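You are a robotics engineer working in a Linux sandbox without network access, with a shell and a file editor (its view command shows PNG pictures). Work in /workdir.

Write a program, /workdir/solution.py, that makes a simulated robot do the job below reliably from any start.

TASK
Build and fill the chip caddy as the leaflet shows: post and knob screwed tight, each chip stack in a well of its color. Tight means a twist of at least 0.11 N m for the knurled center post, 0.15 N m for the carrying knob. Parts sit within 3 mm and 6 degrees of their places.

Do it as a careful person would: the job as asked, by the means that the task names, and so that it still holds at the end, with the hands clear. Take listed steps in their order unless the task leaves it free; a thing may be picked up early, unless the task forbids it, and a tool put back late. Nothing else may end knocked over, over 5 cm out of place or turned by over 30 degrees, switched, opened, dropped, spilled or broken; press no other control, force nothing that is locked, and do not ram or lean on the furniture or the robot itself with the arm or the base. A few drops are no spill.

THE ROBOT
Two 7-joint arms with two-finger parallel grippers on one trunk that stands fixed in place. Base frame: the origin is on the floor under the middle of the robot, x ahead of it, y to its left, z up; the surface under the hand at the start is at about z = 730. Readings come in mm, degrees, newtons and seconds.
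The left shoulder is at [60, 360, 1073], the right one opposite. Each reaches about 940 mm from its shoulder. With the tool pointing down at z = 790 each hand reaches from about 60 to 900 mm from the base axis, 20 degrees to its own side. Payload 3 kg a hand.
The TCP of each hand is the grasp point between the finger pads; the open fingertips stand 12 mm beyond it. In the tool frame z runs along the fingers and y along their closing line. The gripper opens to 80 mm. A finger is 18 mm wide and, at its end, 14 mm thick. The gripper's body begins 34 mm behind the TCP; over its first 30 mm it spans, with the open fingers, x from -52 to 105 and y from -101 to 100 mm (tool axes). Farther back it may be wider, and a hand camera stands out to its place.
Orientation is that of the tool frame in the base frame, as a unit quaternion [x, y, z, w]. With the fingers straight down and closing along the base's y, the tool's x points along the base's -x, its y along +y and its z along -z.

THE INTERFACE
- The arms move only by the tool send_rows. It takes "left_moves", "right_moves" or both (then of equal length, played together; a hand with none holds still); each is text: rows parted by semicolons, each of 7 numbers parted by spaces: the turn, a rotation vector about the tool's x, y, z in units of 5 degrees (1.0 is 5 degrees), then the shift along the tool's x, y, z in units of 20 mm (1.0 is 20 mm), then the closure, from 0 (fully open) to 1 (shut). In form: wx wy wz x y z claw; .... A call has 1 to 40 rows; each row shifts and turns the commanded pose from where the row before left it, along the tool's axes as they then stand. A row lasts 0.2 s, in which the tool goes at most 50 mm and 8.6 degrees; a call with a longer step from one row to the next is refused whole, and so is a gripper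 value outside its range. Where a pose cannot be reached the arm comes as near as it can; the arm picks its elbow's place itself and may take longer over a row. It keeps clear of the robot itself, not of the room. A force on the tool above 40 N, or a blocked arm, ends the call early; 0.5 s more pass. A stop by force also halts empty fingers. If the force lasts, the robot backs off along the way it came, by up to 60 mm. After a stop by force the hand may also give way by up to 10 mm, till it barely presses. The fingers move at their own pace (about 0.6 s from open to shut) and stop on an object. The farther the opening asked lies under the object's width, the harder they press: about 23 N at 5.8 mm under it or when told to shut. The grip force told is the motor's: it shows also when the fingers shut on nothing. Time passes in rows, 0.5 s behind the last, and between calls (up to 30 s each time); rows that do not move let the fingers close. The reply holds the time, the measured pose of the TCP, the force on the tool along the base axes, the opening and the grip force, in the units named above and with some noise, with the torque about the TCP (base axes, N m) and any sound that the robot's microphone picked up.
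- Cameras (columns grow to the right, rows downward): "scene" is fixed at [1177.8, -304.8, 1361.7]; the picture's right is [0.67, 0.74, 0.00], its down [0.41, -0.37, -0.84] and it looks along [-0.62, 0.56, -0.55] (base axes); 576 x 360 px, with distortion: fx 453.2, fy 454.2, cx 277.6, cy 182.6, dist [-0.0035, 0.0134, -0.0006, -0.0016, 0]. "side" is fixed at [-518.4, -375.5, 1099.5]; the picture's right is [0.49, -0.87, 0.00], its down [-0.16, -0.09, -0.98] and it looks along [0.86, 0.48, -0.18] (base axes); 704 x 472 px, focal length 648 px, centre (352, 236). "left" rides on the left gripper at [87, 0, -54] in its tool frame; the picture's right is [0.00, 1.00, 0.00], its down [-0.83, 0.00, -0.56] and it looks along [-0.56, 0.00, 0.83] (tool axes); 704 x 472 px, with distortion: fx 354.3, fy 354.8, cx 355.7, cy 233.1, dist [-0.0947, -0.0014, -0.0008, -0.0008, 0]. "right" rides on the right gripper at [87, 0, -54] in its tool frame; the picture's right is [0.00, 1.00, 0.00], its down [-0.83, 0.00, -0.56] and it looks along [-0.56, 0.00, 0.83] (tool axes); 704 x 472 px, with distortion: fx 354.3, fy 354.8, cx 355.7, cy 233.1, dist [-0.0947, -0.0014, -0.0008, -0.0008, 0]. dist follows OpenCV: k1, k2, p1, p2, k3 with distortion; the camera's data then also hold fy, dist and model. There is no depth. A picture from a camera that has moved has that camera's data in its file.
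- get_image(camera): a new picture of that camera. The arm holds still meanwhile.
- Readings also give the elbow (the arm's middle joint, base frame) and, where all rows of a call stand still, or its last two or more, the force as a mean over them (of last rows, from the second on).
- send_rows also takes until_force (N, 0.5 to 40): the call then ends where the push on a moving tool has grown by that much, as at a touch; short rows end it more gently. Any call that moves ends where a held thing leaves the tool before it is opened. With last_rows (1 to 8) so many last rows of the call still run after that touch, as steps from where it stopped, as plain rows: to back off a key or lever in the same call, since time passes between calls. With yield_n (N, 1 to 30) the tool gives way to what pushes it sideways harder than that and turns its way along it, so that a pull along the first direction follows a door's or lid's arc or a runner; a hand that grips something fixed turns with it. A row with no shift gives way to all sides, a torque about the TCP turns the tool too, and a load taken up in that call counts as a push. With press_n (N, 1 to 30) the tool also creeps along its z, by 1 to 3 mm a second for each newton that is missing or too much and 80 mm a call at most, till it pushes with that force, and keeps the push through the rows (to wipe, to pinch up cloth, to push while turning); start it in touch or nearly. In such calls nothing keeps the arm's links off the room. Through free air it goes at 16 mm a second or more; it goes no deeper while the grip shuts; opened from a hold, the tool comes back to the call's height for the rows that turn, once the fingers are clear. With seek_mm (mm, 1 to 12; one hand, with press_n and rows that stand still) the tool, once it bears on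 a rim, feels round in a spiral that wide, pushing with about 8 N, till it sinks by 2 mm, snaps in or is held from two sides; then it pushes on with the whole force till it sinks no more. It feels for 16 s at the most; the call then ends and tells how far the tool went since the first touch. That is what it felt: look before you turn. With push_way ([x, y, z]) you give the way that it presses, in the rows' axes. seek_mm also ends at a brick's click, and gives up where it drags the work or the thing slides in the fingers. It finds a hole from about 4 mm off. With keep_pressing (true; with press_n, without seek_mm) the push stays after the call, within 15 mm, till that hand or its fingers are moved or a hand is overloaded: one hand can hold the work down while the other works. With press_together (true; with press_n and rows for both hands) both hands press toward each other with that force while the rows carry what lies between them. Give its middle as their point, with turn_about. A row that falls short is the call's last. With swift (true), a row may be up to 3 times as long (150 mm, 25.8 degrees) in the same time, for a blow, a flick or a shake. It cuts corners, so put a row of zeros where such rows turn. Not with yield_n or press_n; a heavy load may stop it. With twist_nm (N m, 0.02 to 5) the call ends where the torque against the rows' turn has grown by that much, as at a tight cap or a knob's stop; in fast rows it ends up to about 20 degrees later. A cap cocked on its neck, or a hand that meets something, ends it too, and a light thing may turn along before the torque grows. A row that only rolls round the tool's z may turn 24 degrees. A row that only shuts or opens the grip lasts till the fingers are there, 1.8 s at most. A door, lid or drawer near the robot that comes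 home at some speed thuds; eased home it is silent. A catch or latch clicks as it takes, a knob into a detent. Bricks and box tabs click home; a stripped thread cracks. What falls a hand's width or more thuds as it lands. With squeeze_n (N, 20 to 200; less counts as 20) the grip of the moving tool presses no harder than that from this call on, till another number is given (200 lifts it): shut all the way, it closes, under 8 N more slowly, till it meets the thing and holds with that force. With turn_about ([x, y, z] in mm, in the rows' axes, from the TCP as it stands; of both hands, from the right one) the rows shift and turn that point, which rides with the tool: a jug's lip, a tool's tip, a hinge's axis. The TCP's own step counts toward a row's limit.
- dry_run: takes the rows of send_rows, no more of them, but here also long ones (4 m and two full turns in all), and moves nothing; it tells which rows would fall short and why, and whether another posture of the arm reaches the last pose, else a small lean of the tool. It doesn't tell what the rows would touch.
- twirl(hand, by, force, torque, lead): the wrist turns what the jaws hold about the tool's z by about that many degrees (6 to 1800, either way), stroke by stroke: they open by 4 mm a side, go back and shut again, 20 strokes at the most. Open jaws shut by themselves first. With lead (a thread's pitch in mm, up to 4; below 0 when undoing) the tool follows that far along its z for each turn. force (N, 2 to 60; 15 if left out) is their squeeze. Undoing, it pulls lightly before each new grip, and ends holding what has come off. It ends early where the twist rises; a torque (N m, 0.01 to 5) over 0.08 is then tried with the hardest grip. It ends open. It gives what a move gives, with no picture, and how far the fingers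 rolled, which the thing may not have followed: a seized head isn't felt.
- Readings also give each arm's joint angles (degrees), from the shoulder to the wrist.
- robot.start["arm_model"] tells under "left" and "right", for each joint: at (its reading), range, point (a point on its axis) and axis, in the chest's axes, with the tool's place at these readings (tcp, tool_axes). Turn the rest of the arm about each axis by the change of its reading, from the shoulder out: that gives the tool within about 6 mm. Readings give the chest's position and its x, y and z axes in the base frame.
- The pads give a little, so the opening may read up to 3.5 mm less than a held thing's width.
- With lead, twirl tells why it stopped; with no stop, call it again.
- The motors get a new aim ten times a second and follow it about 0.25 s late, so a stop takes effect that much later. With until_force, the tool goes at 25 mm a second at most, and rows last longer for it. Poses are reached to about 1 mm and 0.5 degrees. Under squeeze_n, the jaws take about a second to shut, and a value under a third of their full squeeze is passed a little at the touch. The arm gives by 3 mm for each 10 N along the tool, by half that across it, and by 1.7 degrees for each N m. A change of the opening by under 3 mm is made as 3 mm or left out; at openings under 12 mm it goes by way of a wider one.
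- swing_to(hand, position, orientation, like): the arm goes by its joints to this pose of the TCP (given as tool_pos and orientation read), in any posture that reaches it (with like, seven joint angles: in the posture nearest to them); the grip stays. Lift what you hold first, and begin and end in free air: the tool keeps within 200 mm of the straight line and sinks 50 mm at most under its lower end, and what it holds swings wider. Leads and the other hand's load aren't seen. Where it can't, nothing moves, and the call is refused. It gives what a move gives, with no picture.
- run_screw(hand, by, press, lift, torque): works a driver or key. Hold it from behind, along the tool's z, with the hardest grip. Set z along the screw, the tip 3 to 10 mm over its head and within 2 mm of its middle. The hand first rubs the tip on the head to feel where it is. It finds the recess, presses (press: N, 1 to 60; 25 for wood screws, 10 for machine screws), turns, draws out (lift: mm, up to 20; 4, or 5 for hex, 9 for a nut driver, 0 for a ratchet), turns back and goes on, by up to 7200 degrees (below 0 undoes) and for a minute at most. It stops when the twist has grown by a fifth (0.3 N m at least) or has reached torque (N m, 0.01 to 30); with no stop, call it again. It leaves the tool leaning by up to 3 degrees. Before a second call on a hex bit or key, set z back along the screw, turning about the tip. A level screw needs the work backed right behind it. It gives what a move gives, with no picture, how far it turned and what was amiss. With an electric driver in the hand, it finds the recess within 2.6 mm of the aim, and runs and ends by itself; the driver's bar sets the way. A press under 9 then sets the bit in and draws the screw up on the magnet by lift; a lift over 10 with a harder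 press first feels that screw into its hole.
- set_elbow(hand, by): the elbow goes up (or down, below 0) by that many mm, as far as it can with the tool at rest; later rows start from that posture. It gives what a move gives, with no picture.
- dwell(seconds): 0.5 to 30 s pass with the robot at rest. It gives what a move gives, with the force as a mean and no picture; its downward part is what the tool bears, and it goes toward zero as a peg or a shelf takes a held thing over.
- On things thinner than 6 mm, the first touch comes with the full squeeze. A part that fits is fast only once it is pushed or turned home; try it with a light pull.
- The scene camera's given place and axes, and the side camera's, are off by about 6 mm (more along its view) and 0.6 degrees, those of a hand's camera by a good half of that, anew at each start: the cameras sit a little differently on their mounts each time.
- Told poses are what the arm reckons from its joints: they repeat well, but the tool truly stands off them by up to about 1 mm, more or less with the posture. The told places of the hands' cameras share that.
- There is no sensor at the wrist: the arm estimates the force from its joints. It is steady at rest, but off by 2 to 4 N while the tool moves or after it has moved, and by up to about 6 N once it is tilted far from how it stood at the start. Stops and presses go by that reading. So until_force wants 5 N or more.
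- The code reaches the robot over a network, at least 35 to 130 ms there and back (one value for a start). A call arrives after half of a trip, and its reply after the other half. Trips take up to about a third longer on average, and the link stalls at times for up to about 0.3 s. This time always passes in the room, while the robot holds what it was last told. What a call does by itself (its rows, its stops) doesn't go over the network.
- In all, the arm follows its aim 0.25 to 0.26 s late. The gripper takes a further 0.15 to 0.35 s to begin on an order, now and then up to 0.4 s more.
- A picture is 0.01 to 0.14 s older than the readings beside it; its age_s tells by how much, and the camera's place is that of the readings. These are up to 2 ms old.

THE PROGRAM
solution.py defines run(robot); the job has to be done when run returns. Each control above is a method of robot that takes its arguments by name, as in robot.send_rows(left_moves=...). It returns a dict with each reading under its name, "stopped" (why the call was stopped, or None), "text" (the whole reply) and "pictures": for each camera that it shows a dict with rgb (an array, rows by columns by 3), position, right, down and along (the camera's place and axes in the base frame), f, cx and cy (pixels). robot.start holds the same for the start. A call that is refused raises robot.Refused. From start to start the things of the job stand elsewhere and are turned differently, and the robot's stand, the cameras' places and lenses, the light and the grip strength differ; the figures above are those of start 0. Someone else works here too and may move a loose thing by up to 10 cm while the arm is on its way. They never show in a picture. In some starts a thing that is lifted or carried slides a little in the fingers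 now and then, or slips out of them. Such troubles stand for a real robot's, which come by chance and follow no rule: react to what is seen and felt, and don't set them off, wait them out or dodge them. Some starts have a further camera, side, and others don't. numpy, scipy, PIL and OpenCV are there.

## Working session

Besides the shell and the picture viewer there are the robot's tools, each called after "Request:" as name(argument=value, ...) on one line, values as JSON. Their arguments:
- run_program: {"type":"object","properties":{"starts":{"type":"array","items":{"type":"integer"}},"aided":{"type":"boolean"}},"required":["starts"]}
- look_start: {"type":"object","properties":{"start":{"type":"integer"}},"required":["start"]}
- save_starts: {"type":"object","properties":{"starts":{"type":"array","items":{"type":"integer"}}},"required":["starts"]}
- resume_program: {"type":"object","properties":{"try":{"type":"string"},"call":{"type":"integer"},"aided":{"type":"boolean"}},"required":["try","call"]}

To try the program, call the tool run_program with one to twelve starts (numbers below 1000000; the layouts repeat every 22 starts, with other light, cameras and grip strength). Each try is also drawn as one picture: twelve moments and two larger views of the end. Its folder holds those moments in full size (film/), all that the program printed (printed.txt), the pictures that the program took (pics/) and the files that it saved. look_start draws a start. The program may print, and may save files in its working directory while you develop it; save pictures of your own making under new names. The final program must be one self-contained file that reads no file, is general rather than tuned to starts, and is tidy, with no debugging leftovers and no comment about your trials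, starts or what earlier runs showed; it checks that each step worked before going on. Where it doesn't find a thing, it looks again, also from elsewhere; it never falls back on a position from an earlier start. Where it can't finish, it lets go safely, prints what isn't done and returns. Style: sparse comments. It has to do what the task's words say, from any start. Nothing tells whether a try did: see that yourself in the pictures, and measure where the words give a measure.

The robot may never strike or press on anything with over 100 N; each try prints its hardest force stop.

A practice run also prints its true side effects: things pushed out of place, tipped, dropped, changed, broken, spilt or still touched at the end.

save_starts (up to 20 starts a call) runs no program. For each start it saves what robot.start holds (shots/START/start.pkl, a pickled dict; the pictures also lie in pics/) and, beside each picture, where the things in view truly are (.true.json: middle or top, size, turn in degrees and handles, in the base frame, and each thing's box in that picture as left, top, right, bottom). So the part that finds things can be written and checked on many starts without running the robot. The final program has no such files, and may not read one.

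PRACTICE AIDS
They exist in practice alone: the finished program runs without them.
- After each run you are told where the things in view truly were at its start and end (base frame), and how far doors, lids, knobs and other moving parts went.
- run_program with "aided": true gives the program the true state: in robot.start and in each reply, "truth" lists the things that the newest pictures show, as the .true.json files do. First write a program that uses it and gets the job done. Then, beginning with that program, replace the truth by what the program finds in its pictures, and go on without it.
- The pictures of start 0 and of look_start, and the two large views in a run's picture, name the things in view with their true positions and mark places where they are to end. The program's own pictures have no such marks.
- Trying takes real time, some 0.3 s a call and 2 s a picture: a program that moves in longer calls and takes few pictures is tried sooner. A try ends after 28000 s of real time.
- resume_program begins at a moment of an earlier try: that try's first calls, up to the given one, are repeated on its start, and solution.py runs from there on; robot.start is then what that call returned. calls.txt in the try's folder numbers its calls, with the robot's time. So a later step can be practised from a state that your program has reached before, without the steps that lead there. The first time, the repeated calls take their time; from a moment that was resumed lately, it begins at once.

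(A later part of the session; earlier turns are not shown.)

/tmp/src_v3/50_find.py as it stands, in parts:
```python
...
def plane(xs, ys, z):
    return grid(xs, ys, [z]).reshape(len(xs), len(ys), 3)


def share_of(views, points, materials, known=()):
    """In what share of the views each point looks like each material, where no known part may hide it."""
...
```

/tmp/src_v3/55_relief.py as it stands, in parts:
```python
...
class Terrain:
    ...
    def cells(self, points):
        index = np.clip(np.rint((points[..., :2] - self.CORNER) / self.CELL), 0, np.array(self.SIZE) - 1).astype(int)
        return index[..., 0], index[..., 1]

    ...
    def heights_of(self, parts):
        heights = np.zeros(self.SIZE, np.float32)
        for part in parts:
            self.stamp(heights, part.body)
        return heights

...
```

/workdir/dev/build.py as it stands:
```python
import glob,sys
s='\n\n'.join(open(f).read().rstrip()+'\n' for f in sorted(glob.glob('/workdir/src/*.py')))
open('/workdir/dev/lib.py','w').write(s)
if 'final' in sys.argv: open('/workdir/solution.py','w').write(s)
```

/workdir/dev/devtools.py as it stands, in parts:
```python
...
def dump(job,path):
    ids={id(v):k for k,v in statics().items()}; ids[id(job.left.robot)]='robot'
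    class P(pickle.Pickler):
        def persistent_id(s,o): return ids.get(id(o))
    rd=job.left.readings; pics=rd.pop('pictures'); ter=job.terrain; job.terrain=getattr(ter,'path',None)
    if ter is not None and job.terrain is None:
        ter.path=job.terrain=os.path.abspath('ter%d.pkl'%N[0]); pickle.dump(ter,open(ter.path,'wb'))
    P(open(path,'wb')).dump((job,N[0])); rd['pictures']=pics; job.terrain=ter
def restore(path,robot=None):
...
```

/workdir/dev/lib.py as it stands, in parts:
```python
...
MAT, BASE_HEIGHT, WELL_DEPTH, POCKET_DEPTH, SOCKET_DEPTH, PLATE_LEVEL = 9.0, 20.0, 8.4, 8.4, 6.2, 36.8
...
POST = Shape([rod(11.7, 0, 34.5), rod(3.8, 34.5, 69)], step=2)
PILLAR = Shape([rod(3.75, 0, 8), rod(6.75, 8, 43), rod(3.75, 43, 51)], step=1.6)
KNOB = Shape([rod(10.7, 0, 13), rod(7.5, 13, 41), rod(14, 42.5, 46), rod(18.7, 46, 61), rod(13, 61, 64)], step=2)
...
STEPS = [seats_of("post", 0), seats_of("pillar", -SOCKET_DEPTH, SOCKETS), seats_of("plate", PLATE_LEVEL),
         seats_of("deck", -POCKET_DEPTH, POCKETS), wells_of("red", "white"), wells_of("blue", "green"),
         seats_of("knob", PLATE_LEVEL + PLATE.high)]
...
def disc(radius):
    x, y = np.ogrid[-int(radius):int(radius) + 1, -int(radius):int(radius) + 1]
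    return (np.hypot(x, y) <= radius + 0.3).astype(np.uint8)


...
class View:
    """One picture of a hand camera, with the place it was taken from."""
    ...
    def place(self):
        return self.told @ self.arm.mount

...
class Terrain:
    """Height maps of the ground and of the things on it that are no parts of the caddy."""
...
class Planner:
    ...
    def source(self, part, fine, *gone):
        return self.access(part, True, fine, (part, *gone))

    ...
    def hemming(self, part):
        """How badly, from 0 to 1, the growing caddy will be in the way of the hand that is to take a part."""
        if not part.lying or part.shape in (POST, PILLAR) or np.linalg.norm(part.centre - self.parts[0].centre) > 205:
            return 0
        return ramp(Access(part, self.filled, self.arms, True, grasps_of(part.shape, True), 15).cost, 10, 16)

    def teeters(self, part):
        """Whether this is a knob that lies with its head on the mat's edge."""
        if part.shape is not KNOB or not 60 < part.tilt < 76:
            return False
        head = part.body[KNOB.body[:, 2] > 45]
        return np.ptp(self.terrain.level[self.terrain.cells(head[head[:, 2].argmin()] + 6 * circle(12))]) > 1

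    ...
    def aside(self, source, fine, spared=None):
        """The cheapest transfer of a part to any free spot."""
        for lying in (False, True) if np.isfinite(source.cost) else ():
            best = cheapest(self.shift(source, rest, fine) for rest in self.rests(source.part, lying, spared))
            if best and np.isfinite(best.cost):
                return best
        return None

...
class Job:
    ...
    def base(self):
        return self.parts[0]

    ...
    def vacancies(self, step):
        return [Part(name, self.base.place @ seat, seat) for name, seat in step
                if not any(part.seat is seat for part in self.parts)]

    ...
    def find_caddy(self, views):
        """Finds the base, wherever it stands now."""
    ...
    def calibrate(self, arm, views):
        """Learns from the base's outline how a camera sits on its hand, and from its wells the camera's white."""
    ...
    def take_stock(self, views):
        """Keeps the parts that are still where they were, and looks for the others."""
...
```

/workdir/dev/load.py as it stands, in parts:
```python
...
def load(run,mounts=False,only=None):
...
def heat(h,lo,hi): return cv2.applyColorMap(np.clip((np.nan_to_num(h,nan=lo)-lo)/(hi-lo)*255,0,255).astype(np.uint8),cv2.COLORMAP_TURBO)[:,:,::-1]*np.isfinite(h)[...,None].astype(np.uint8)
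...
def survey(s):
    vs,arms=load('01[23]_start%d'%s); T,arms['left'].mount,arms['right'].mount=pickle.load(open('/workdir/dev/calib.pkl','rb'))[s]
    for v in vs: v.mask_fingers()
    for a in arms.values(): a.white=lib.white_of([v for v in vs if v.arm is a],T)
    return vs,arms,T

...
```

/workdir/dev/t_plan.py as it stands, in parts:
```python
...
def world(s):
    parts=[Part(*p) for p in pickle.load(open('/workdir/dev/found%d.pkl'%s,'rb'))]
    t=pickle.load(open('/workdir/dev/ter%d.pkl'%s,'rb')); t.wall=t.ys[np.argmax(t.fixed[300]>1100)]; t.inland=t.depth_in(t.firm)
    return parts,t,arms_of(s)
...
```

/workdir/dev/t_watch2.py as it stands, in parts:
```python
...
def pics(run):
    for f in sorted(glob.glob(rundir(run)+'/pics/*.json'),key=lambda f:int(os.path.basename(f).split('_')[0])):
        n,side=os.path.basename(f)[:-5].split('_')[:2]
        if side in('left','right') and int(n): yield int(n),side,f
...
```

```bash
cd /workdir/dev; python3 build.py; cat > t_224.py <<'E'
from t_watch2 import *
import devtools as D, t_plan
class Rob: pass
def rebuild(run,lo=None,hi=None,steps=0):
    s=int(re.search(r'start(\d+)',run).group(1)); r=Rob(); r.start=pickle.load(open('/workdir/shots/%d/start.pkl'%(s if os.path.exists('/workdir/shots/%d'%s) else s%22),'rb'))
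    job=Job(r); arm={'left':job.left,'right':job.right}
    def views(a,b):
        out=[]
        for n,side,f in pics(run):
            if a<=n<=b:
                j=json.load(open(f)); j['rgb']=cv2.imread(f[:-5]+'.png')[:,:,::-1]; out.append(View(j,arm[side]))
        return out
    first=[x for x in pics(run)][:24]; v0=views(1,first[-1][0]); L=[v for v in v0 if v.arm is job.left]; R=[v for v in v0 if v.arm is job.right]
    job.find_caddy(L[:13]); job.calibrate(job.left,L); job.calibrate(job.right,R)
    if lo is None: vs=v0
    else:
        job.parts+=job.vacancies(STEPS[0]); job.tight=[p for p in job.parts if p.shape is POST]
        vs=views(lo,hi); job.find_caddy(vs)
    job.take_stock(vs); job.terrain=Terrain(vs,job.ground,job.parts)
    return job
if __name__=='__main__':
    job=rebuild(sys.argv[1],*map(int,sys.argv[3:5])); os.chdir('/tmp'); D.dump(job,'/tmp/%s.pkl'%sys.argv[2])
    P=job.planner
    for p in job.parts:
        print(p.name,p.seat is not None,p.centre,p.place[:3,2],round(p.tilt,1),round(p.quality,2),P.teeters(p))
        if p.seat is None and (p.shape is KNOB or p.shape is PILLAR):
            src=P.source(p,True); t=P.aside(src,True); print('   src',src.cost,t and (t.cost,t.target.centre,t.target.tilt,P.hemming(t.target)))
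E
(python3 t_224.py 058_start224 s224a > /tmp/a.txt 2>&1 &  python3 t_224.py 058_start224 s224b 387 439 > /tmp/b.txt 2>&1 & python3 t_224.py 045_start202 s202a > /tmp/c.txt 2>&1 ; wait); cat /tmp/a.txt /tmp/b.txt /tmp/c.txt; sed -n '/^def dump/,/^def instrument/p' devtools.py; nproc
```

```text
base True [583.5 194.4 755.7] [-0.  0.  1.] 0.0 0.0 False
plate False [366.6  65.1 751.1] [0. 0. 1.] 0.0 0.82 False
red stack False [745.8 283.9 780.7] [-0.  0.  1.] 0.0 0.73 False
red stack False [917.8 130.7 749.7] [-1.   0.1 -0. ] 90.0 0.76 False
green stack False [746.6 212.1 780.7] [0. 0. 1.] 0.0 0.68 False
green stack False [797.   54.2 780.7] [-0. -0.  1.] 0.0 0.64 False
blue stack False [747.  140.  780.7] [-0. -0.  1.] 0.0 0.72 False
blue stack False [829.  302.7 780.7] [-0.  0.  1.] 0.0 0.63 False
white stack False [746.1  -6.7 780.7] [-0. -0.  1.] 0.0 0.72 False
white stack False [819.5 212.2 780.7] [-0.  0.  1.] 0.0 0.62 False
deck False [406.3 258.4 783.7] [ 0. -0.  1.] 0.0 0.73 False
deck False [308.3 257.4 783.7] [0. 0. 1.] 0.0 0.76 False
knob False [831.5 -63.5 751.4] [0.2 0.9 0.4] 69.4 0.77 False
   src 11.734697337574143 (np.float64(16.73908556169504), array([524. ,  48. , 755.3]), np.float64(80.0), np.float64(0.0))
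post False [671.2 -98.8 741.9] [-0.9 -0.4 -0. ] 90.0 0.77 False
pillar False [581.6  23.1 764.7] [-0.  0.  1.] 0.0 0.82 False
   src 0.580905361599151 (np.float64(2.5013163980616024), array([536. ,  36. , 764.7]), np.float64(0.0), 0)
pillar False [545.2 -42.2 764.7] [-0. -0.  1.] 0.0 0.84 False
   src 0.6213975433069675 (np.float64(2.496960473874716), array([524. ,  48. , 764.7]), np.float64(0.0), 0)
pillar False [862.5  -2.2 755.7] [0. 0. 1.] 0.0 0.85 False
   src inf None
pillar False [691.  -59.9 739.4] [-0.8  0.6  0.1] 81.5 0.68 False
   src inf None
base True [584.  193.3 756.1] [-0.  0.  1.] 0.0 0.73 False
post True [583.9 193.5 795.6] [-0.  0.  1.] 0.2 0.77 False
pillar True [671.2 230.8 777.9] [-0. -0.  1.] 0.2 0.79 False
pillar True [546.3 280.5 777.5] [-0. -0.  1.] 0.1 0.83 False
pillar True [497.  155.6 778.1] [-0.  0.  1.] 0.4 0.73 False
plate False [366.8  64.8 751.1] [0. 0. 1.] 0.0 0.79 False
red stack False [918.  131.3 749.6] [ 1.  -0.1  0. ] 90.0 0.79 False
red stack False [746.2 284.2 780.7] [0. 0. 1.] 0.0 0.72 False
green stack False [747.  212.1 780.7] [ 0. -0.  1.] 0.0 0.68 False
green stack False [643.8  48.5 780.7] [-0.  0.  1.] 0.0 0.59 False
blue stack False [747.4 140.2 780.7] [-0. -0.  1.] 0.0 0.71 False
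blue stack False [829.2 303.  780.7] [-0.  0.  1.] 0.0 0.66 False
white stack False [524.   46.9 780.7] [-0.  0.  1.] 0.0 0.64 False
white stack False [819.7 212.6 780.7] [-0.  0.  1.] 0.0 0.7 False
deck False [406.6 258.  783.7] [-0. -0.  1.] 0.0 0.71 False
deck False [308.5 257.  783.7] [ 0. -0.  1.] 0.0 0.7 False
pillar False [690.8 -60.1 739.1] [ 0.8 -0.6 -0.1] 97.2 0.76 False
   src inf None
base True [582.7 196.2 754.9] [ 0. -0.  1.] 0.0 0.0 False
plate False [366.   66.4 750.4] [ 0. -0.  1.] 0.0 0.77 False
red stack False [744.9 285.7 779.9] [0. 0. 1.] 0.0 0.77 False
red stack False [917.2 133.5 748.8] [-1.   0.1 -0. ] 90.0 0.78 False
green stack False [746.  213.9 779.9] [ 0. -0.  1.] 0.0 0.73 False
green stack False [796.1  56.6 779.9] [ 0. -0.  1.] 0.0 0.68 False
blue stack False [746.4 142.1 779.9] [ 0. -0.  1.] 0.0 0.74 False
blue stack False [827.9 304.9 779.9] [0. 0. 1.] 0.0 0.67 False
white stack False [745.3  -4.8 779.9] [-0. -0.  1.] 0.0 0.76 False
white stack False [818.7 214.5 779.9] [-0. -0.  1.] 0.0 0.69 False
deck False [405.2 259.7 782.9] [0. 0. 1.] 0.0 0.68 False
deck False [307.3 258.2 782.9] [-0.  0.  1.] 0.0 0.7 False
knob False [831.4 -61.2 750.4] [0.2 0.9 0.3] 69.8 0.77 True
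   src 4.81091984676014 (np.float64(9.159651446258568), array([692. ,  60. , 754.5]), np.float64(80.0), np.float64(0.0))
post False [671.1 -97.4 741.1] [-0.9 -0.4  0. ] 90.0 0.75 False
pillar False [580.9  24.5 763.9] [-0.  0.  1.] 0.0 0.85 False
   src 0.6338099462435345 (np.float64(2.6124480689802554), array([536. ,  36. , 763.9]), np.float64(0.0), 0)
pillar False [544.8 -40.4 763.9] [0. 0. 1.] 0.0 0.85 False
   src 0.6735221609154352 (np.float64(2.6089666152119273), array([524. ,  48. , 763.9]), np.float64(0.0), 0)
pillar False [862.    0.3 754.9] [-0.  0.  1.] 0.0 0.75 False
   src inf None
pillar False [690.5 -58.7 738.8] [ 0.8 -0.6 -0.2] 99.0 0.7 False
   src inf None
def dump(job,path):
    ids={id(v):k for k,v in statics().items()}; ids[id(job.left.robot)]='robot'
    class P(pickle.Pickler):
        def persistent_id(s,o): return ids.get(id(o))
    rd=job.left.readings; pics=rd.pop('pictures'); ter=job.terrain; job.terrain=getattr(ter,'path',None)
    if ter is not None and job.terrain is None:
        ter.path=job.terrain=os.path.abspath('ter%d.pkl'%N[0]); pickle.dump(ter,open(ter.path,'wb'))
    P(open(path,'wb')).dump((job,N[0])); rd['pictures']=pics; job.terrain=ter
def restore(path,robot=None):
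    d=statics(); d['robot']=robot
    class U(pickle.Unpickler):
        def persistent_load(s,k): return d[k]
    job,n=U(open(path,'rb')).load(); N[0]=n
    if job.terrain: job.terrain=upgrade(pickle.load(open(job.terrain,'rb')))
    job.left.readings['pictures']={}
    if job.terrain and not hasattr(job.terrain,'wall'): job.terrain.wall=job.terrain.ys[np.argmax(job.terrain.fixed[300]>1100)]
    job.__dict__.setdefault('bumps',np.zeros((0,3)))
    for p in job.parts: p.place=lib.pose(lib.Rotation.from_matrix(p.place[:3,:3]).as_matrix(),p.place[:3,3])
    for p in job.parts: p.__dict__.setdefault('dropped',False)
    if robot: job.left.readings.update(robot.start)
    return job
def six(T): return np.r_[T[:3,3],lib.rotation_vector(T[:3,:3])]
TRUTH=[]
def instrument():
2
```

```bash
cd /workdir/dev; cat ../src/55_relief.py; cat > t_224b.py <<'E'
from t_watch2 import *
import devtools as D
from load import heat
class Rob: pass
ims=[]
for n in ('s224a','s224b','s202a'):
    job=D.restore('/tmp/%s.pkl'%n); t=job.terrain
    b=job.base.centre
    lo=t.cells(np.array([b[0]+20,b[1]-340,0])); hi=t.cells(np.array([b[0]+320,b[1]-170,0]))
    sl=np.s_[lo[0]:hi[0],lo[1]:hi[1]]
    row=[]
    for A,l,h in ((t.fixed,job.ground-2,job.ground+30),(t.level,job.ground-2,job.ground+30),(np.maximum(t.fixed,t.heights_of([p for p in job.parts])),job.ground-2,job.ground+30),(t.litter,0,10)):
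        row.append(cv2.resize(heat(A[sl].astype(float),l,h),None,fx=3,fy=3,interpolation=cv2.INTER_NEAREST))
    ims.append(np.hstack(row)); print(n,job.ground,t.CELL)
h=min(i.shape[1] for i in ims)
cv2.imwrite('v/m.png',np.vstack([i[:,:h] for i in ims])[:,:,::-1])
E
python3 t_224b.py
```

```text
# ---------------------------------------------------------------- what is in the way

SHEET_HEIGHT = 275


def stereo_points(views, ground):
    """Points of the room on which the pictures of neighbouring views agree, with the view they come from."""
    lens = np.array([[88.0, 0, 96], [0, 88, 62], [0, 0, 1]])
    finer = np.diag([3, 3, 1]) @ lens
    images = []
    for view in views:
        rays = np.c_[grid(range(372), range(576))[:, ::-1], np.ones(372 * 576)] @ np.linalg.inv(finer).T
        light = np.log(view.smooth.mean(2) + 8)
        detail = (cv2.GaussianBlur(light, (0, 0), 1.1) - cv2.GaussianBlur(light, (0, 0), 5)) * view.open
        images.append(sample(detail, view.project(carry(view.place, 100 * rays).reshape(372, 576, 3))))
    pixels = np.c_[grid(range(124), range(192))[:, ::-1], np.ones(124 * 192)]
    points = []
    for k, view in enumerate(views):
        own = images[k][::3, ::3]
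        power = cv2.blur(own * own, (5, 5)) + 2e-5
        to_rays = view.place[:3, :3] @ np.linalg.inv(lens)
        drops = -1 / np.linspace(1 / (view.eye[2] - ground + 15), 1 / 90, 230)
        nearest = np.argsort([np.linalg.norm(other.eye - view.eye) for other in views])[1:4]
        scores = np.zeros((len(nearest), len(drops), *own.shape), np.float32)
        for score, j in zip(scores, nearest):
            for i, drop in enumerate(drops):
                warp = finer @ views[j].place[:3, :3].T @ (np.eye(3) + np.outer(view.eye - views[j].eye, UP) / drop)
                other = cv2.warpPerspective(images[j], warp @ to_rays, own.shape[::-1],
                                            flags=cv2.INTER_LINEAR | cv2.WARP_INVERSE_MAP)
                score[i] = cv2.blur(own * other, (5, 5)) / np.sqrt(power * (cv2.blur(other * other, (5, 5)) + 2e-5))
        agreed = (scores.sum(0) - scores.min(0)) / 2
        rays = pixels @ to_rays.T
        found = view.eye + rays * (drops[agreed.argmax(0).ravel()] / np.minimum(rays[:, 2], -0.01))[:, None]
        points.append(found[agreed.max(0).ravel() > 0.72])
    return points


class Terrain:
    """Height maps of the ground and of the things on it that are no parts of the caddy."""

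    CELL = 2.0
    CORNER = np.array([0.0, -700.0])
    SIZE = (620, 750)

    def __init__(self, views, ground, parts):
        self.xs, self.ys = (corner + self.CELL * np.arange(size) for corner, size in zip(self.CORNER, self.SIZE))
        (mat,), (mat_views,) = share_of(views, plane(self.xs, self.ys, ground + MAT), ["mat"], parts)
        (table,), (table_views,) = share_of(views, plane(self.xs, self.ys, ground), ["table"], parts)
        patches = cv2.morphologyEx(((mat > 0.5) & (mat_views > 2.5)).astype(np.uint8), cv2.MORPH_OPEN, disc(2))
        patches = cv2.morphologyEx(patches, cv2.MORPH_CLOSE, disc(6))
        largest = max(cv2.findContours(patches, cv2.RETR_EXTERNAL, cv2.CHAIN_APPROX_NONE)[0], key=cv2.contourArea)
        corners = np.rint(cv2.boxPoints(cv2.minAreaRect(largest))).astype(np.int32)
        on_mat = cv2.fillConvexPoly(np.zeros(self.SIZE, np.uint8), corners, 1)
        self.level = (ground + MAT * on_mat).astype(np.float32)

        # Low things show as ground that is not bare; what the parts hide counts as bare.
        bare, seen = np.where(on_mat, mat, table), np.where(on_mat, mat_views, table_views)
        rim = cv2.morphologyEx(on_mat, cv2.MORPH_GRADIENT, disc(2)) > 0
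        litter = ramp(bare + 0.9 / seen, 0.6, 0.3) * ~rim
        unfit = (litter > 0.5) | rim | ((on_mat == 0) & (table < 0.4))

        # The black holders on the mat cannot be mistaken for shadows, so they count for more.
        (black,), _ = share_of(views, plane(self.xs, self.ys, ground + MAT + 6), ["black"], parts)
        holders = cv2.morphologyEx(litter * on_mat * ramp(black, 0.5, 0.7), cv2.MORPH_OPEN, disc(1))
        self.litter = (3 * litter + 12 * holders).astype(np.float32)
        firm = cv2.morphologyEx((on_mat | (table > 0.4)).astype(np.uint8), cv2.MORPH_CLOSE, disc(12))
        self.inland, self.room = self.depth_in(firm), self.depth_in(~unfit)
        self.fixed = np.maximum(self.level, self.tall_things(views, ground, parts))

        # Beyond the table's far side there may be a wall.
        self.wall = np.percentile(self.ys[np.nonzero((table > 0.5) & (table_views > 1.5))[1]], 99.9)
        self.fixed[np.ix_(self.xs > TABLE[0, 0], self.ys > self.wall + 20)] = ground + 450

    def cells(self, points):
        index = np.clip(np.rint((points[..., :2] - self.CORNER) / self.CELL), 0, np.array(self.SIZE) - 1).astype(int)
        return index[..., 0], index[..., 1]

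    def depth_in(self, area):
        """How far each cell lies within the area."""
        return cv2.distanceTransform(area.astype(np.uint8), cv2.DIST_L2, 5) * self.CELL

    def stamp(self, heights, points):
        np.maximum.at(heights, self.cells(points), points[:, 2])

    def heights_of(self, parts):
        heights = np.zeros(self.SIZE, np.float32)
        for part in parts:
            self.stamp(heights, part.body)
        return heights

    def tall_things(self, views, ground, parts):
        clouds = stereo_points([view for view in views if view.eye[2] > ground + 330], ground)
        clouds = [cloud[cloud[:, 2] > ground + MAT + 12] for cloud in clouds]
        points = np.concatenate(clouds)
        backing = sum(cKDTree(cloud).query(points, distance_upper_bound=5)[0] < 5 for cloud in clouds)
        points = points[backing >= 3]
        points = points[np.min([part.distance(points) for part in parts], 0) > 18]
        heights = np.zeros(self.SIZE, np.float32)
        self.stamp(heights, points)
        _, labels, sizes, _ = cv2.connectedComponentsWithStats(cv2.dilate((heights > 0).astype(np.uint8), disc(4)))
        heights *= sizes[labels, cv2.CC_STAT_AREA] > 600

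        # A sloping sheet, such as the leaflet, goes on down to the table and up beyond what was seen.
        floor = plane(self.xs, self.ys, 1)
        for label in np.flatnonzero(sizes[1:, cv2.CC_STAT_AREA] > 600) + 1:
            own = points[labels[self.cells(points)] == label]
            terms, near = np.c_[own[:, :2], np.ones(len(own))], np.ones(len(own), bool)
            for limit in (40, 20, 12, 8, 6):
                slope = np.linalg.lstsq(terms[near], own[near, 2], rcond=None)[0]
                near = np.abs(terms @ slope - own[:, 2]) < limit
            if near.mean() > 0.5 and 0.7 < np.hypot(*slope[:2]) < 4:
                across = unit(np.cross(UP, slope))
                low, high = np.percentile(own[near] @ across, (0.2, 99.8))
                sheet = np.minimum(floor @ slope + 2, ground + SHEET_HEIGHT)
                within = np.abs(floor @ across - (low + high) / 2) < (high - low) / 2 + 12
                heights = np.maximum(heights, sheet * within)
        return cv2.morphologyEx(heights.astype(np.float32), cv2.MORPH_CLOSE, disc(8))
s224a 730.1721428826618 2.0
s224b 730.1721428826618 2.0
s202a 729.3790400597642 2.0
```

View /workdir/dev/v/m.png

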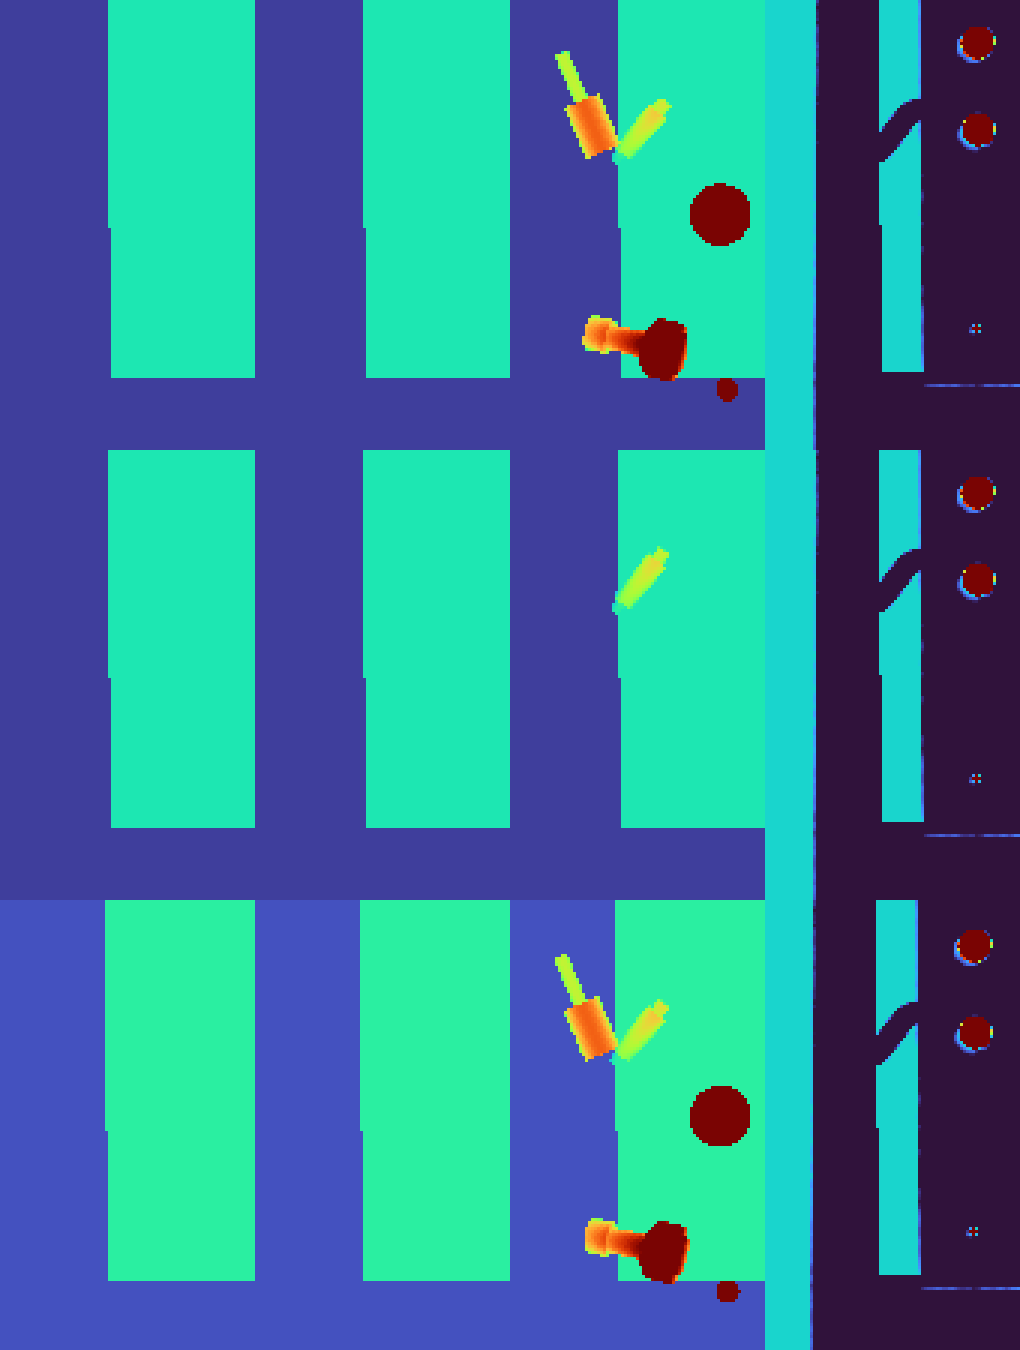

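```bash
cd /workdir/dev; sed -n '/^def world/,/^def [a-z]*(/p' t_plan.py | head -30; sed -n '/^def share_of/,/^def /p' ../src/50_find.py; cat > t_mat.py <<'E'
from t_plan import *
import load
def go(s):
    vs,arms,T=load.survey(s); parts,ter,_=world(s); ground=T[2,3]-BASE_HEIGHT-MAT
    (mat,),(mv,)=share_of(vs,plane(ter.xs,ter.ys,ground+MAT),["mat"],parts)
    (tab,),(tv,)=share_of(vs,plane(ter.xs,ter.ys,ground),["table"],parts)
    np.savez('/tmp/mat%d.npz'%s,mat=mat,mv=mv,tab=tab,tv=tv,c=T[:3,3])
for s in map(int,sys.argv[1:]): t=time.time(); go(s); print(s,round(time.time()-t,1),end='; ',flush=True)
E
(python3 t_mat.py $(seq 22 32) & python3 t_mat.py $(seq 33 43); wait)
```

```text
def world(s):
    parts=[Part(*p) for p in pickle.load(open('/workdir/dev/found%d.pkl'%s,'rb'))]
    t=pickle.load(open('/workdir/dev/ter%d.pkl'%s,'rb')); t.wall=t.ys[np.argmax(t.fixed[300]>1100)]; t.inland=t.depth_in(t.firm)
    return parts,t,arms_of(s)
if __name__=='__main__':
  for s in [int(a) for a in sys.argv[1:]] or STARTS:
    parts,ter,arms=world(s); T=parts[0].place; parts[0].seat=np.eye(4); print('==',s)
    st=lambda *k:[(c+' stack',pose(p=a-8.4*UP)) for c,a in WELLS if c in k]
    steps=[[('post',pose(p=(0,0,5)))],[('pillar',pose(p=a-8*UP)) for a in SOCKETS],[('plate',pose(p=35*UP))],[('deck',pose(p=a-8.4*UP)) for a in POCKETS],st('red','white'),st('blue','green'),[('knob',pose(p=63*UP))]]
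    t=time.time(); line=''
    for step in steps:
        seats=[Part(n,T@l,l) for n,l in step]; n=0
        while seats and n<12:
            n+=1; t0=time.time()
            cand=[p for p in parts if p.seat is None and any(p.name==x.name for x in seats)]
            try: x=Planner(ter,parts,arms,0).next_move(cand,seats)
            except Trouble as e:
                print('   FAIL',e,[p.centre.round() for p in cand]); parts=[p for p in parts if p not in cand]; break
            if x.cost>6 or x.target.seat is None: print('  ',x.part.name,x.part.centre.round(),'t%.0f'%x.part.tilt,desc(x),'->','seat' if x.target.seat is not None else '%s t%.0f'%(x.target.centre.round(),x.target.tilt),'%.0fs'%(time.time()-t0))
            else: line+=' %s:%.1f%s'%(x.part.name[:3],x.cost,x.arm.side[0])
            with open('/tmp/joints.txt','a') as f: print(s,x.part.name[:3],*x.pick_joints.round(),*x.put_joints.round(),file=f)
            x.part.place=x.target.place; x.part.seat=x.target.seat
            if x.target in seats: seats.remove(x.target)
    print('  ',line,'%.0fs'%(time.time()-t),flush=True)
def share_of(views, points, materials, known=()):
    """In what share of the views each point looks like each material, where no known part may hide it."""
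    total = np.zeros((len(materials),) + points.shape[:-1], np.float32)
    count = total + 0.4
    for view in views:
        pixels = np.array([view.project(row) for row in points], np.float32)
        free = view.open.copy()
        for part in known:
            cv2.fillConvexPoly(free, view.hull(carry(part.place, part.shape.edges[:, :3])), 0)
        for k, material in enumerate(materials):
            shown = view.materials[material] * view.open / 255
            total[k] += sample(shown, pixels)
            count[k] += sample(np.maximum(shown, free), pixels)
    total /= count
    return total, count


def spot_base(views, z):
22 4.4; 33 4.5; 23 4.5; 34 4.5; 35 4.0; 24 4.2; 36 4.1; 25 4.1; 37 4.0; 26 4.1; 38 4.4; 27 4.3; 39 4.3; 28 4.6; 40 4.2; 29 4.2; 41 3.4; 30 3.2; 42 3.5; 31 3.7; 43 4.5; 32 4.5; 
```

```bash
cd /workdir/dev; cat > t_mat2.py <<'E'
from lib import *
import cv2
np.set_printoptions(suppress=True,precision=0,linewidth=170)
def rect(d,new):
    mat,mv=d['mat'],d['mv']
    patches=cv2.morphologyEx(((mat>0.5)&(mv>2.5)).astype(np.uint8),cv2.MORPH_OPEN,disc(2))
    patches=cv2.morphologyEx(patches,cv2.MORPH_CLOSE,disc(6))
    largest=max(cv2.findContours(patches,cv2.RETR_EXTERNAL,cv2.CHAIN_APPROX_NONE)[0],key=cv2.contourArea)
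    if new:
        filled=cv2.drawContours(np.zeros_like(patches),[largest],0,1,cv2.FILLED)
        largest=cv2.findNonZero(cv2.morphologyEx(filled,cv2.MORPH_OPEN,disc(new)))
    return cv2.boxPoints(cv2.minAreaRect(largest)),patches
ims=[]
for s in range(22,44):
    d=np.load('/tmp/mat%d.npz'%s); out=[]
    for new in (0,12):
        c,p=rect(d,new); xy=c[:,::-1]*2+(0,-700)-d['c'][:2]
        o=xy[np.lexsort((xy[:,1],xy[:,0]>0))]; out.append(o.ravel())
        if not new: im=np.dstack([p*200,p*200,(d['tab']>0.5)*150]).astype(np.uint8).copy()
        cv2.polylines(im,[np.rint(c).astype(np.int32)],True,(0,255,0) if new else (255,0,0))
    print(s,*out); cy=int((d['c'][1]+700)/2); ims.append(im[110:460,cy-160:cy+90])
ims+=[ims[0]*0]*2
cv2.imwrite('v/m.png',np.vstack([np.hstack(ims[i:i+6]) for i in range(0,24,6)])[:,:,::-1])
E
python3 t_mat2.py
```

```text
22 [-330. -240. -330.  118.  268. -240.  268.  118.] [-330. -238. -330.  118.  266. -238.  266.  118.]
23 [-331. -237. -330.  119.  268. -239.  269.  117.] [-330. -237. -330.  117.  268. -237.  268.  117.]
24 [-330. -238. -330.  118.  268. -238.  268.  118.] [-330. -238. -330.  118.  266. -238.  266.  118.]
25 [-333. -234. -328.  123.  265. -242.  270.  115.] [-332. -235. -328.  122.  265. -241.  269.  115.]
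26 [-328. -242. -330.  115.  274. -237.  271.  120.] [-327. -240. -329.  116.  270. -236.  268.  119.]
27 [-329. -241. -330.  116.  271. -239.  269.  119.] [-328. -241. -330.  116.  271. -238.  269.  120.]
28 [-330. -240. -330.  118.  268. -240.  268.  118.] [-330. -240. -330.  118.  268. -240.  268.  118.]
29 [-330. -239. -330.  117.  268. -239.  268.  117.] [-330. -237. -330.  117.  266. -237.  266.  117.]
30 [-331. -240. -331.  118.  267. -240.  267.  118.] [-331. -238. -331.  118.  267. -238.  267.  118.]
31 [-328. -241. -328.  117.  268. -241.  268.  117.] [-330. -237. -328.  119.  258. -240.  260.  115.]
32 [-332. -238. -330.  120.  268. -242.  270.  117.] [-331. -236. -329.  120.  268. -240.  270.  117.]
33 [-331. -238. -330.  120.  267. -241.  269.  118.] [-330. -238. -330.  118.  268. -238.  268.  118.]
34 [-330. -238. -329.  120.  269. -241.  270.  117.] [-330. -238. -328.  120.  268. -241.  270.  117.]
35 [-330. -240. -330.  118.  268. -240.  268.  118.] [-330. -238. -330.  118.  268. -238.  268.  118.]
36 [-330. -238. -330.  118.  270. -238.  270.  118.] [-330. -238. -330.  118.  270. -238.  270.  118.]
37 [-335. -233. -327.  126.  264. -246.  272.  113.] [-335. -231. -327.  126.  264. -245.  272.  112.]
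38 [-331. -238. -329.  120.  269. -241.  271.  117.] [-331. -238. -329.  119.  269. -240.  271.  117.]
39 [-330. -239. -330.  117.  270. -239.  270.  117.] [-330. -239. -330.  117.  270. -239.  270.  117.]
40 [-330. -239. -330.  119.  268. -239.  268.  119.] [-330. -239. -330.  119.  268. -239.  268.  119.]
41 [-328. -241. -328.  117.  270. -241.  270.  117.] [-328. -239. -328.  117.  270. -239.  270.  117.]
42 [-328. -239. -328.  117.  268. -239.  268.  117.] [-328. -239. -328.  117.  266. -239.  266.  117.]
43 [-330. -238. -329.  119.  269. -240.  270.  117.] [-330. -237. -328.  119.  269. -239.  270.  117.]
```

View /workdir/dev/v/m.png

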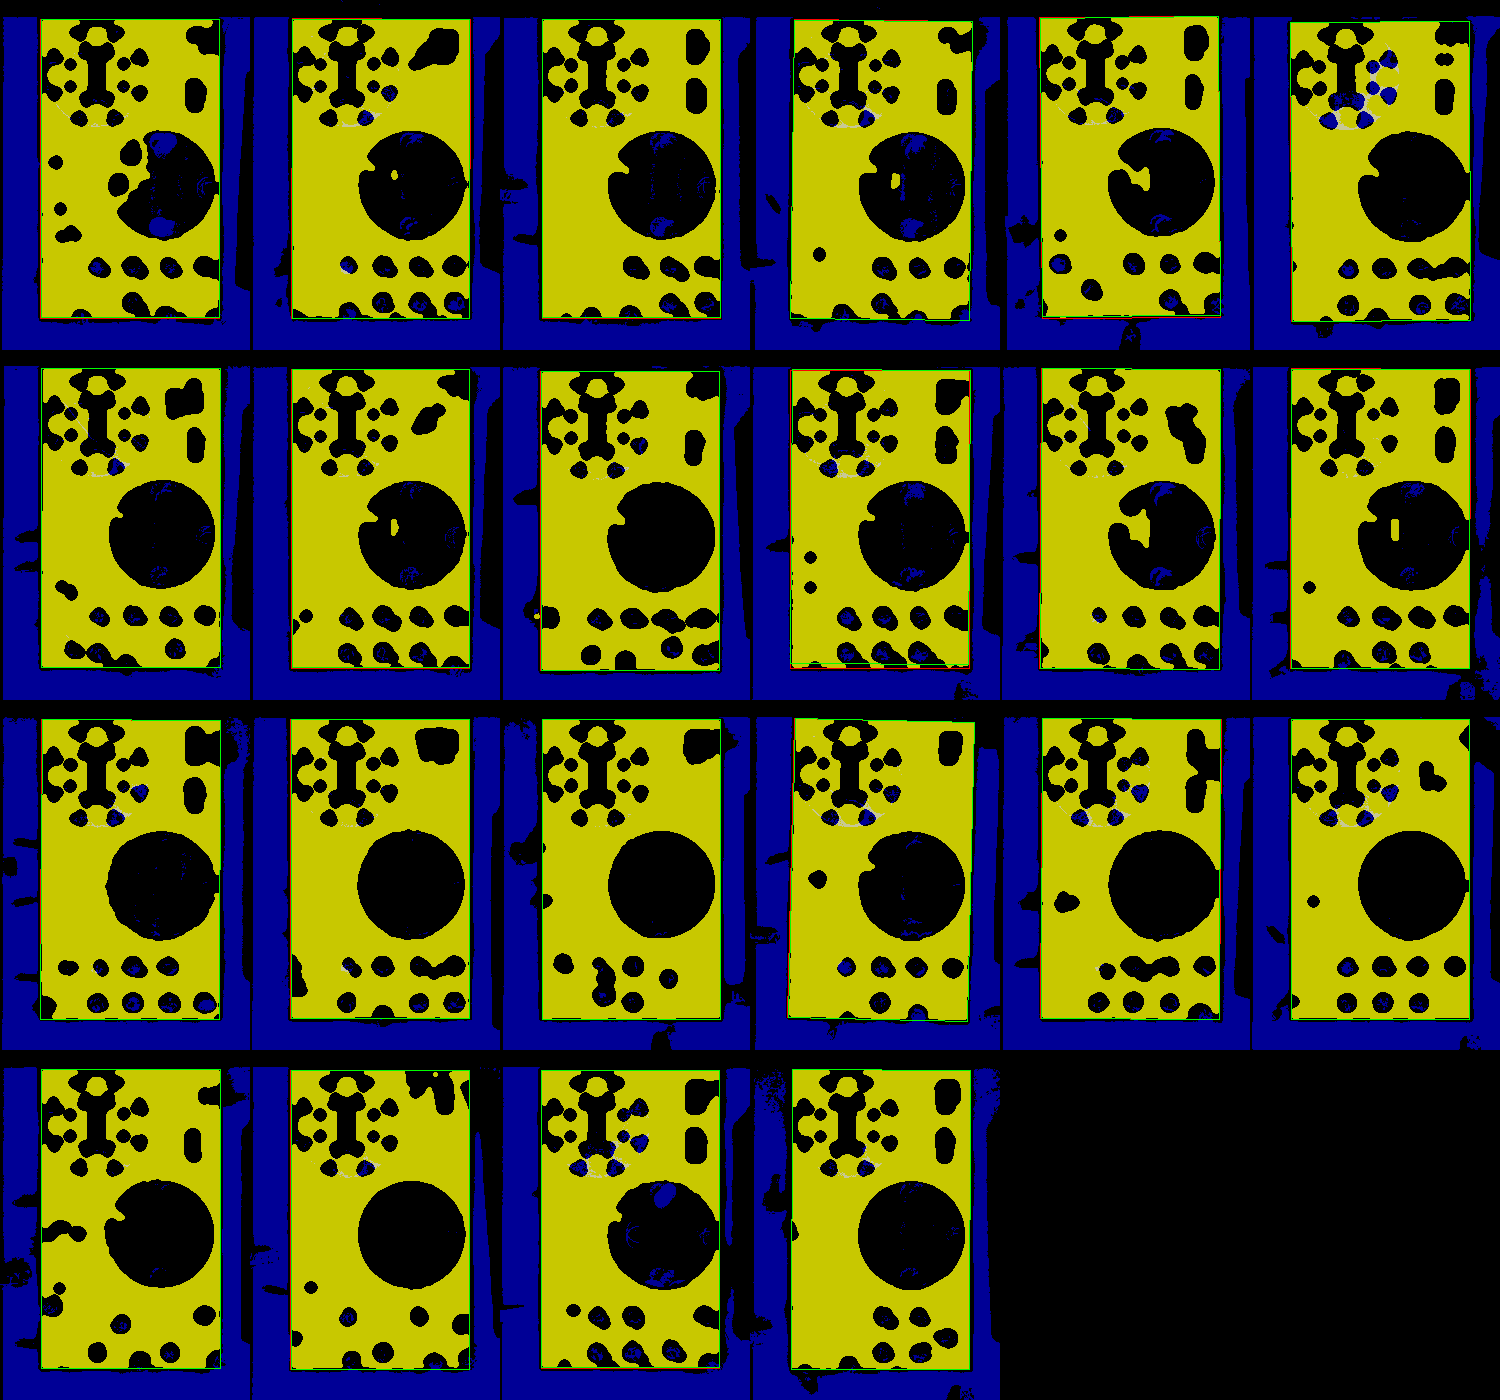

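```bash
cd /workdir/dev; cat > t_mat3.py <<'E'
from t_224 import *
import lib
name=sys.argv[2]; orig=lib.share_of; got=[]
def spy(views,points,materials,known=()):
    r=orig(views,points,materials,known)
    if materials in(["mat"],["table"]) and points.shape[:2]==Terrain.SIZE: got.append(r)
    return r
lib.share_of=spy; Terrain.tall_things=lambda s,*a: s.level
job=rebuild(sys.argv[1],*map(int,sys.argv[3:5]))
(mat,),(mv,)=got[0]; (tab,),(tv,)=got[1]
np.savez('/tmp/mat%s.npz'%name,mat=mat,mv=mv,tab=tab,tv=tv,c=job.base.place[:3,3])
E
(python3 t_mat3.py 058_start224 100 & python3 t_mat3.py 058_start224 101 387 439; wait; python3 t_mat3.py 045_start202 102 & python3 t_mat3.py 058_start218 103; wait; python3 t_mat3.py 058_start219 104 & python3 t_mat3.py 058_start239 105; wait)
sed -i 's/for s in range(22,44):/for s in map(int,sys.argv[1:]):/; s/^import cv2/import cv2,sys/; s/ims+=\[ims\[0\]\*0\]\*2/ims+=[ims[0]*0]*(-len(ims)%6)/; s/range(0,24,6)/range(0,len(ims),6)/' t_mat2.py; python3 t_mat2.py 100 101 102 103 104 105; python3 -c "
import cv2; m=cv2.imread('v/m.png'); cv2.imwrite('v/m.png',cv2.resize(m[:,:750],None,fx=2,fy=2,interpolation=cv2.INTER_NEAREST))"
```

```text
100 [-328. -271. -330.  117.  273. -268.  271.  120.] [-328. -247. -330.  117.  271. -244.  269.  120.]
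101 [-328. -270. -330.  117.  270. -266.  267.  121.] [-330. -243. -330.  119.  268. -243.  268.  119.]
102 [-327. -243. -331.  116.  272. -237.  269.  121.] [-327. -242. -330.  116.  272. -238.  269.  121.]
103 [-329. -240. -329.  118.  269. -240.  269.  118.] [-329. -240. -329.  118.  269. -240.  269.  118.]
104 [-331. -237. -329.  120.  270. -239.  271.  118.] [-331. -236. -329.  120.  270. -239.  271.  118.]
105 [-329. -239. -329.  117.  269. -239.  269.  117.] [-329. -239. -329.  117.  269. -239.  269.  117.]
```

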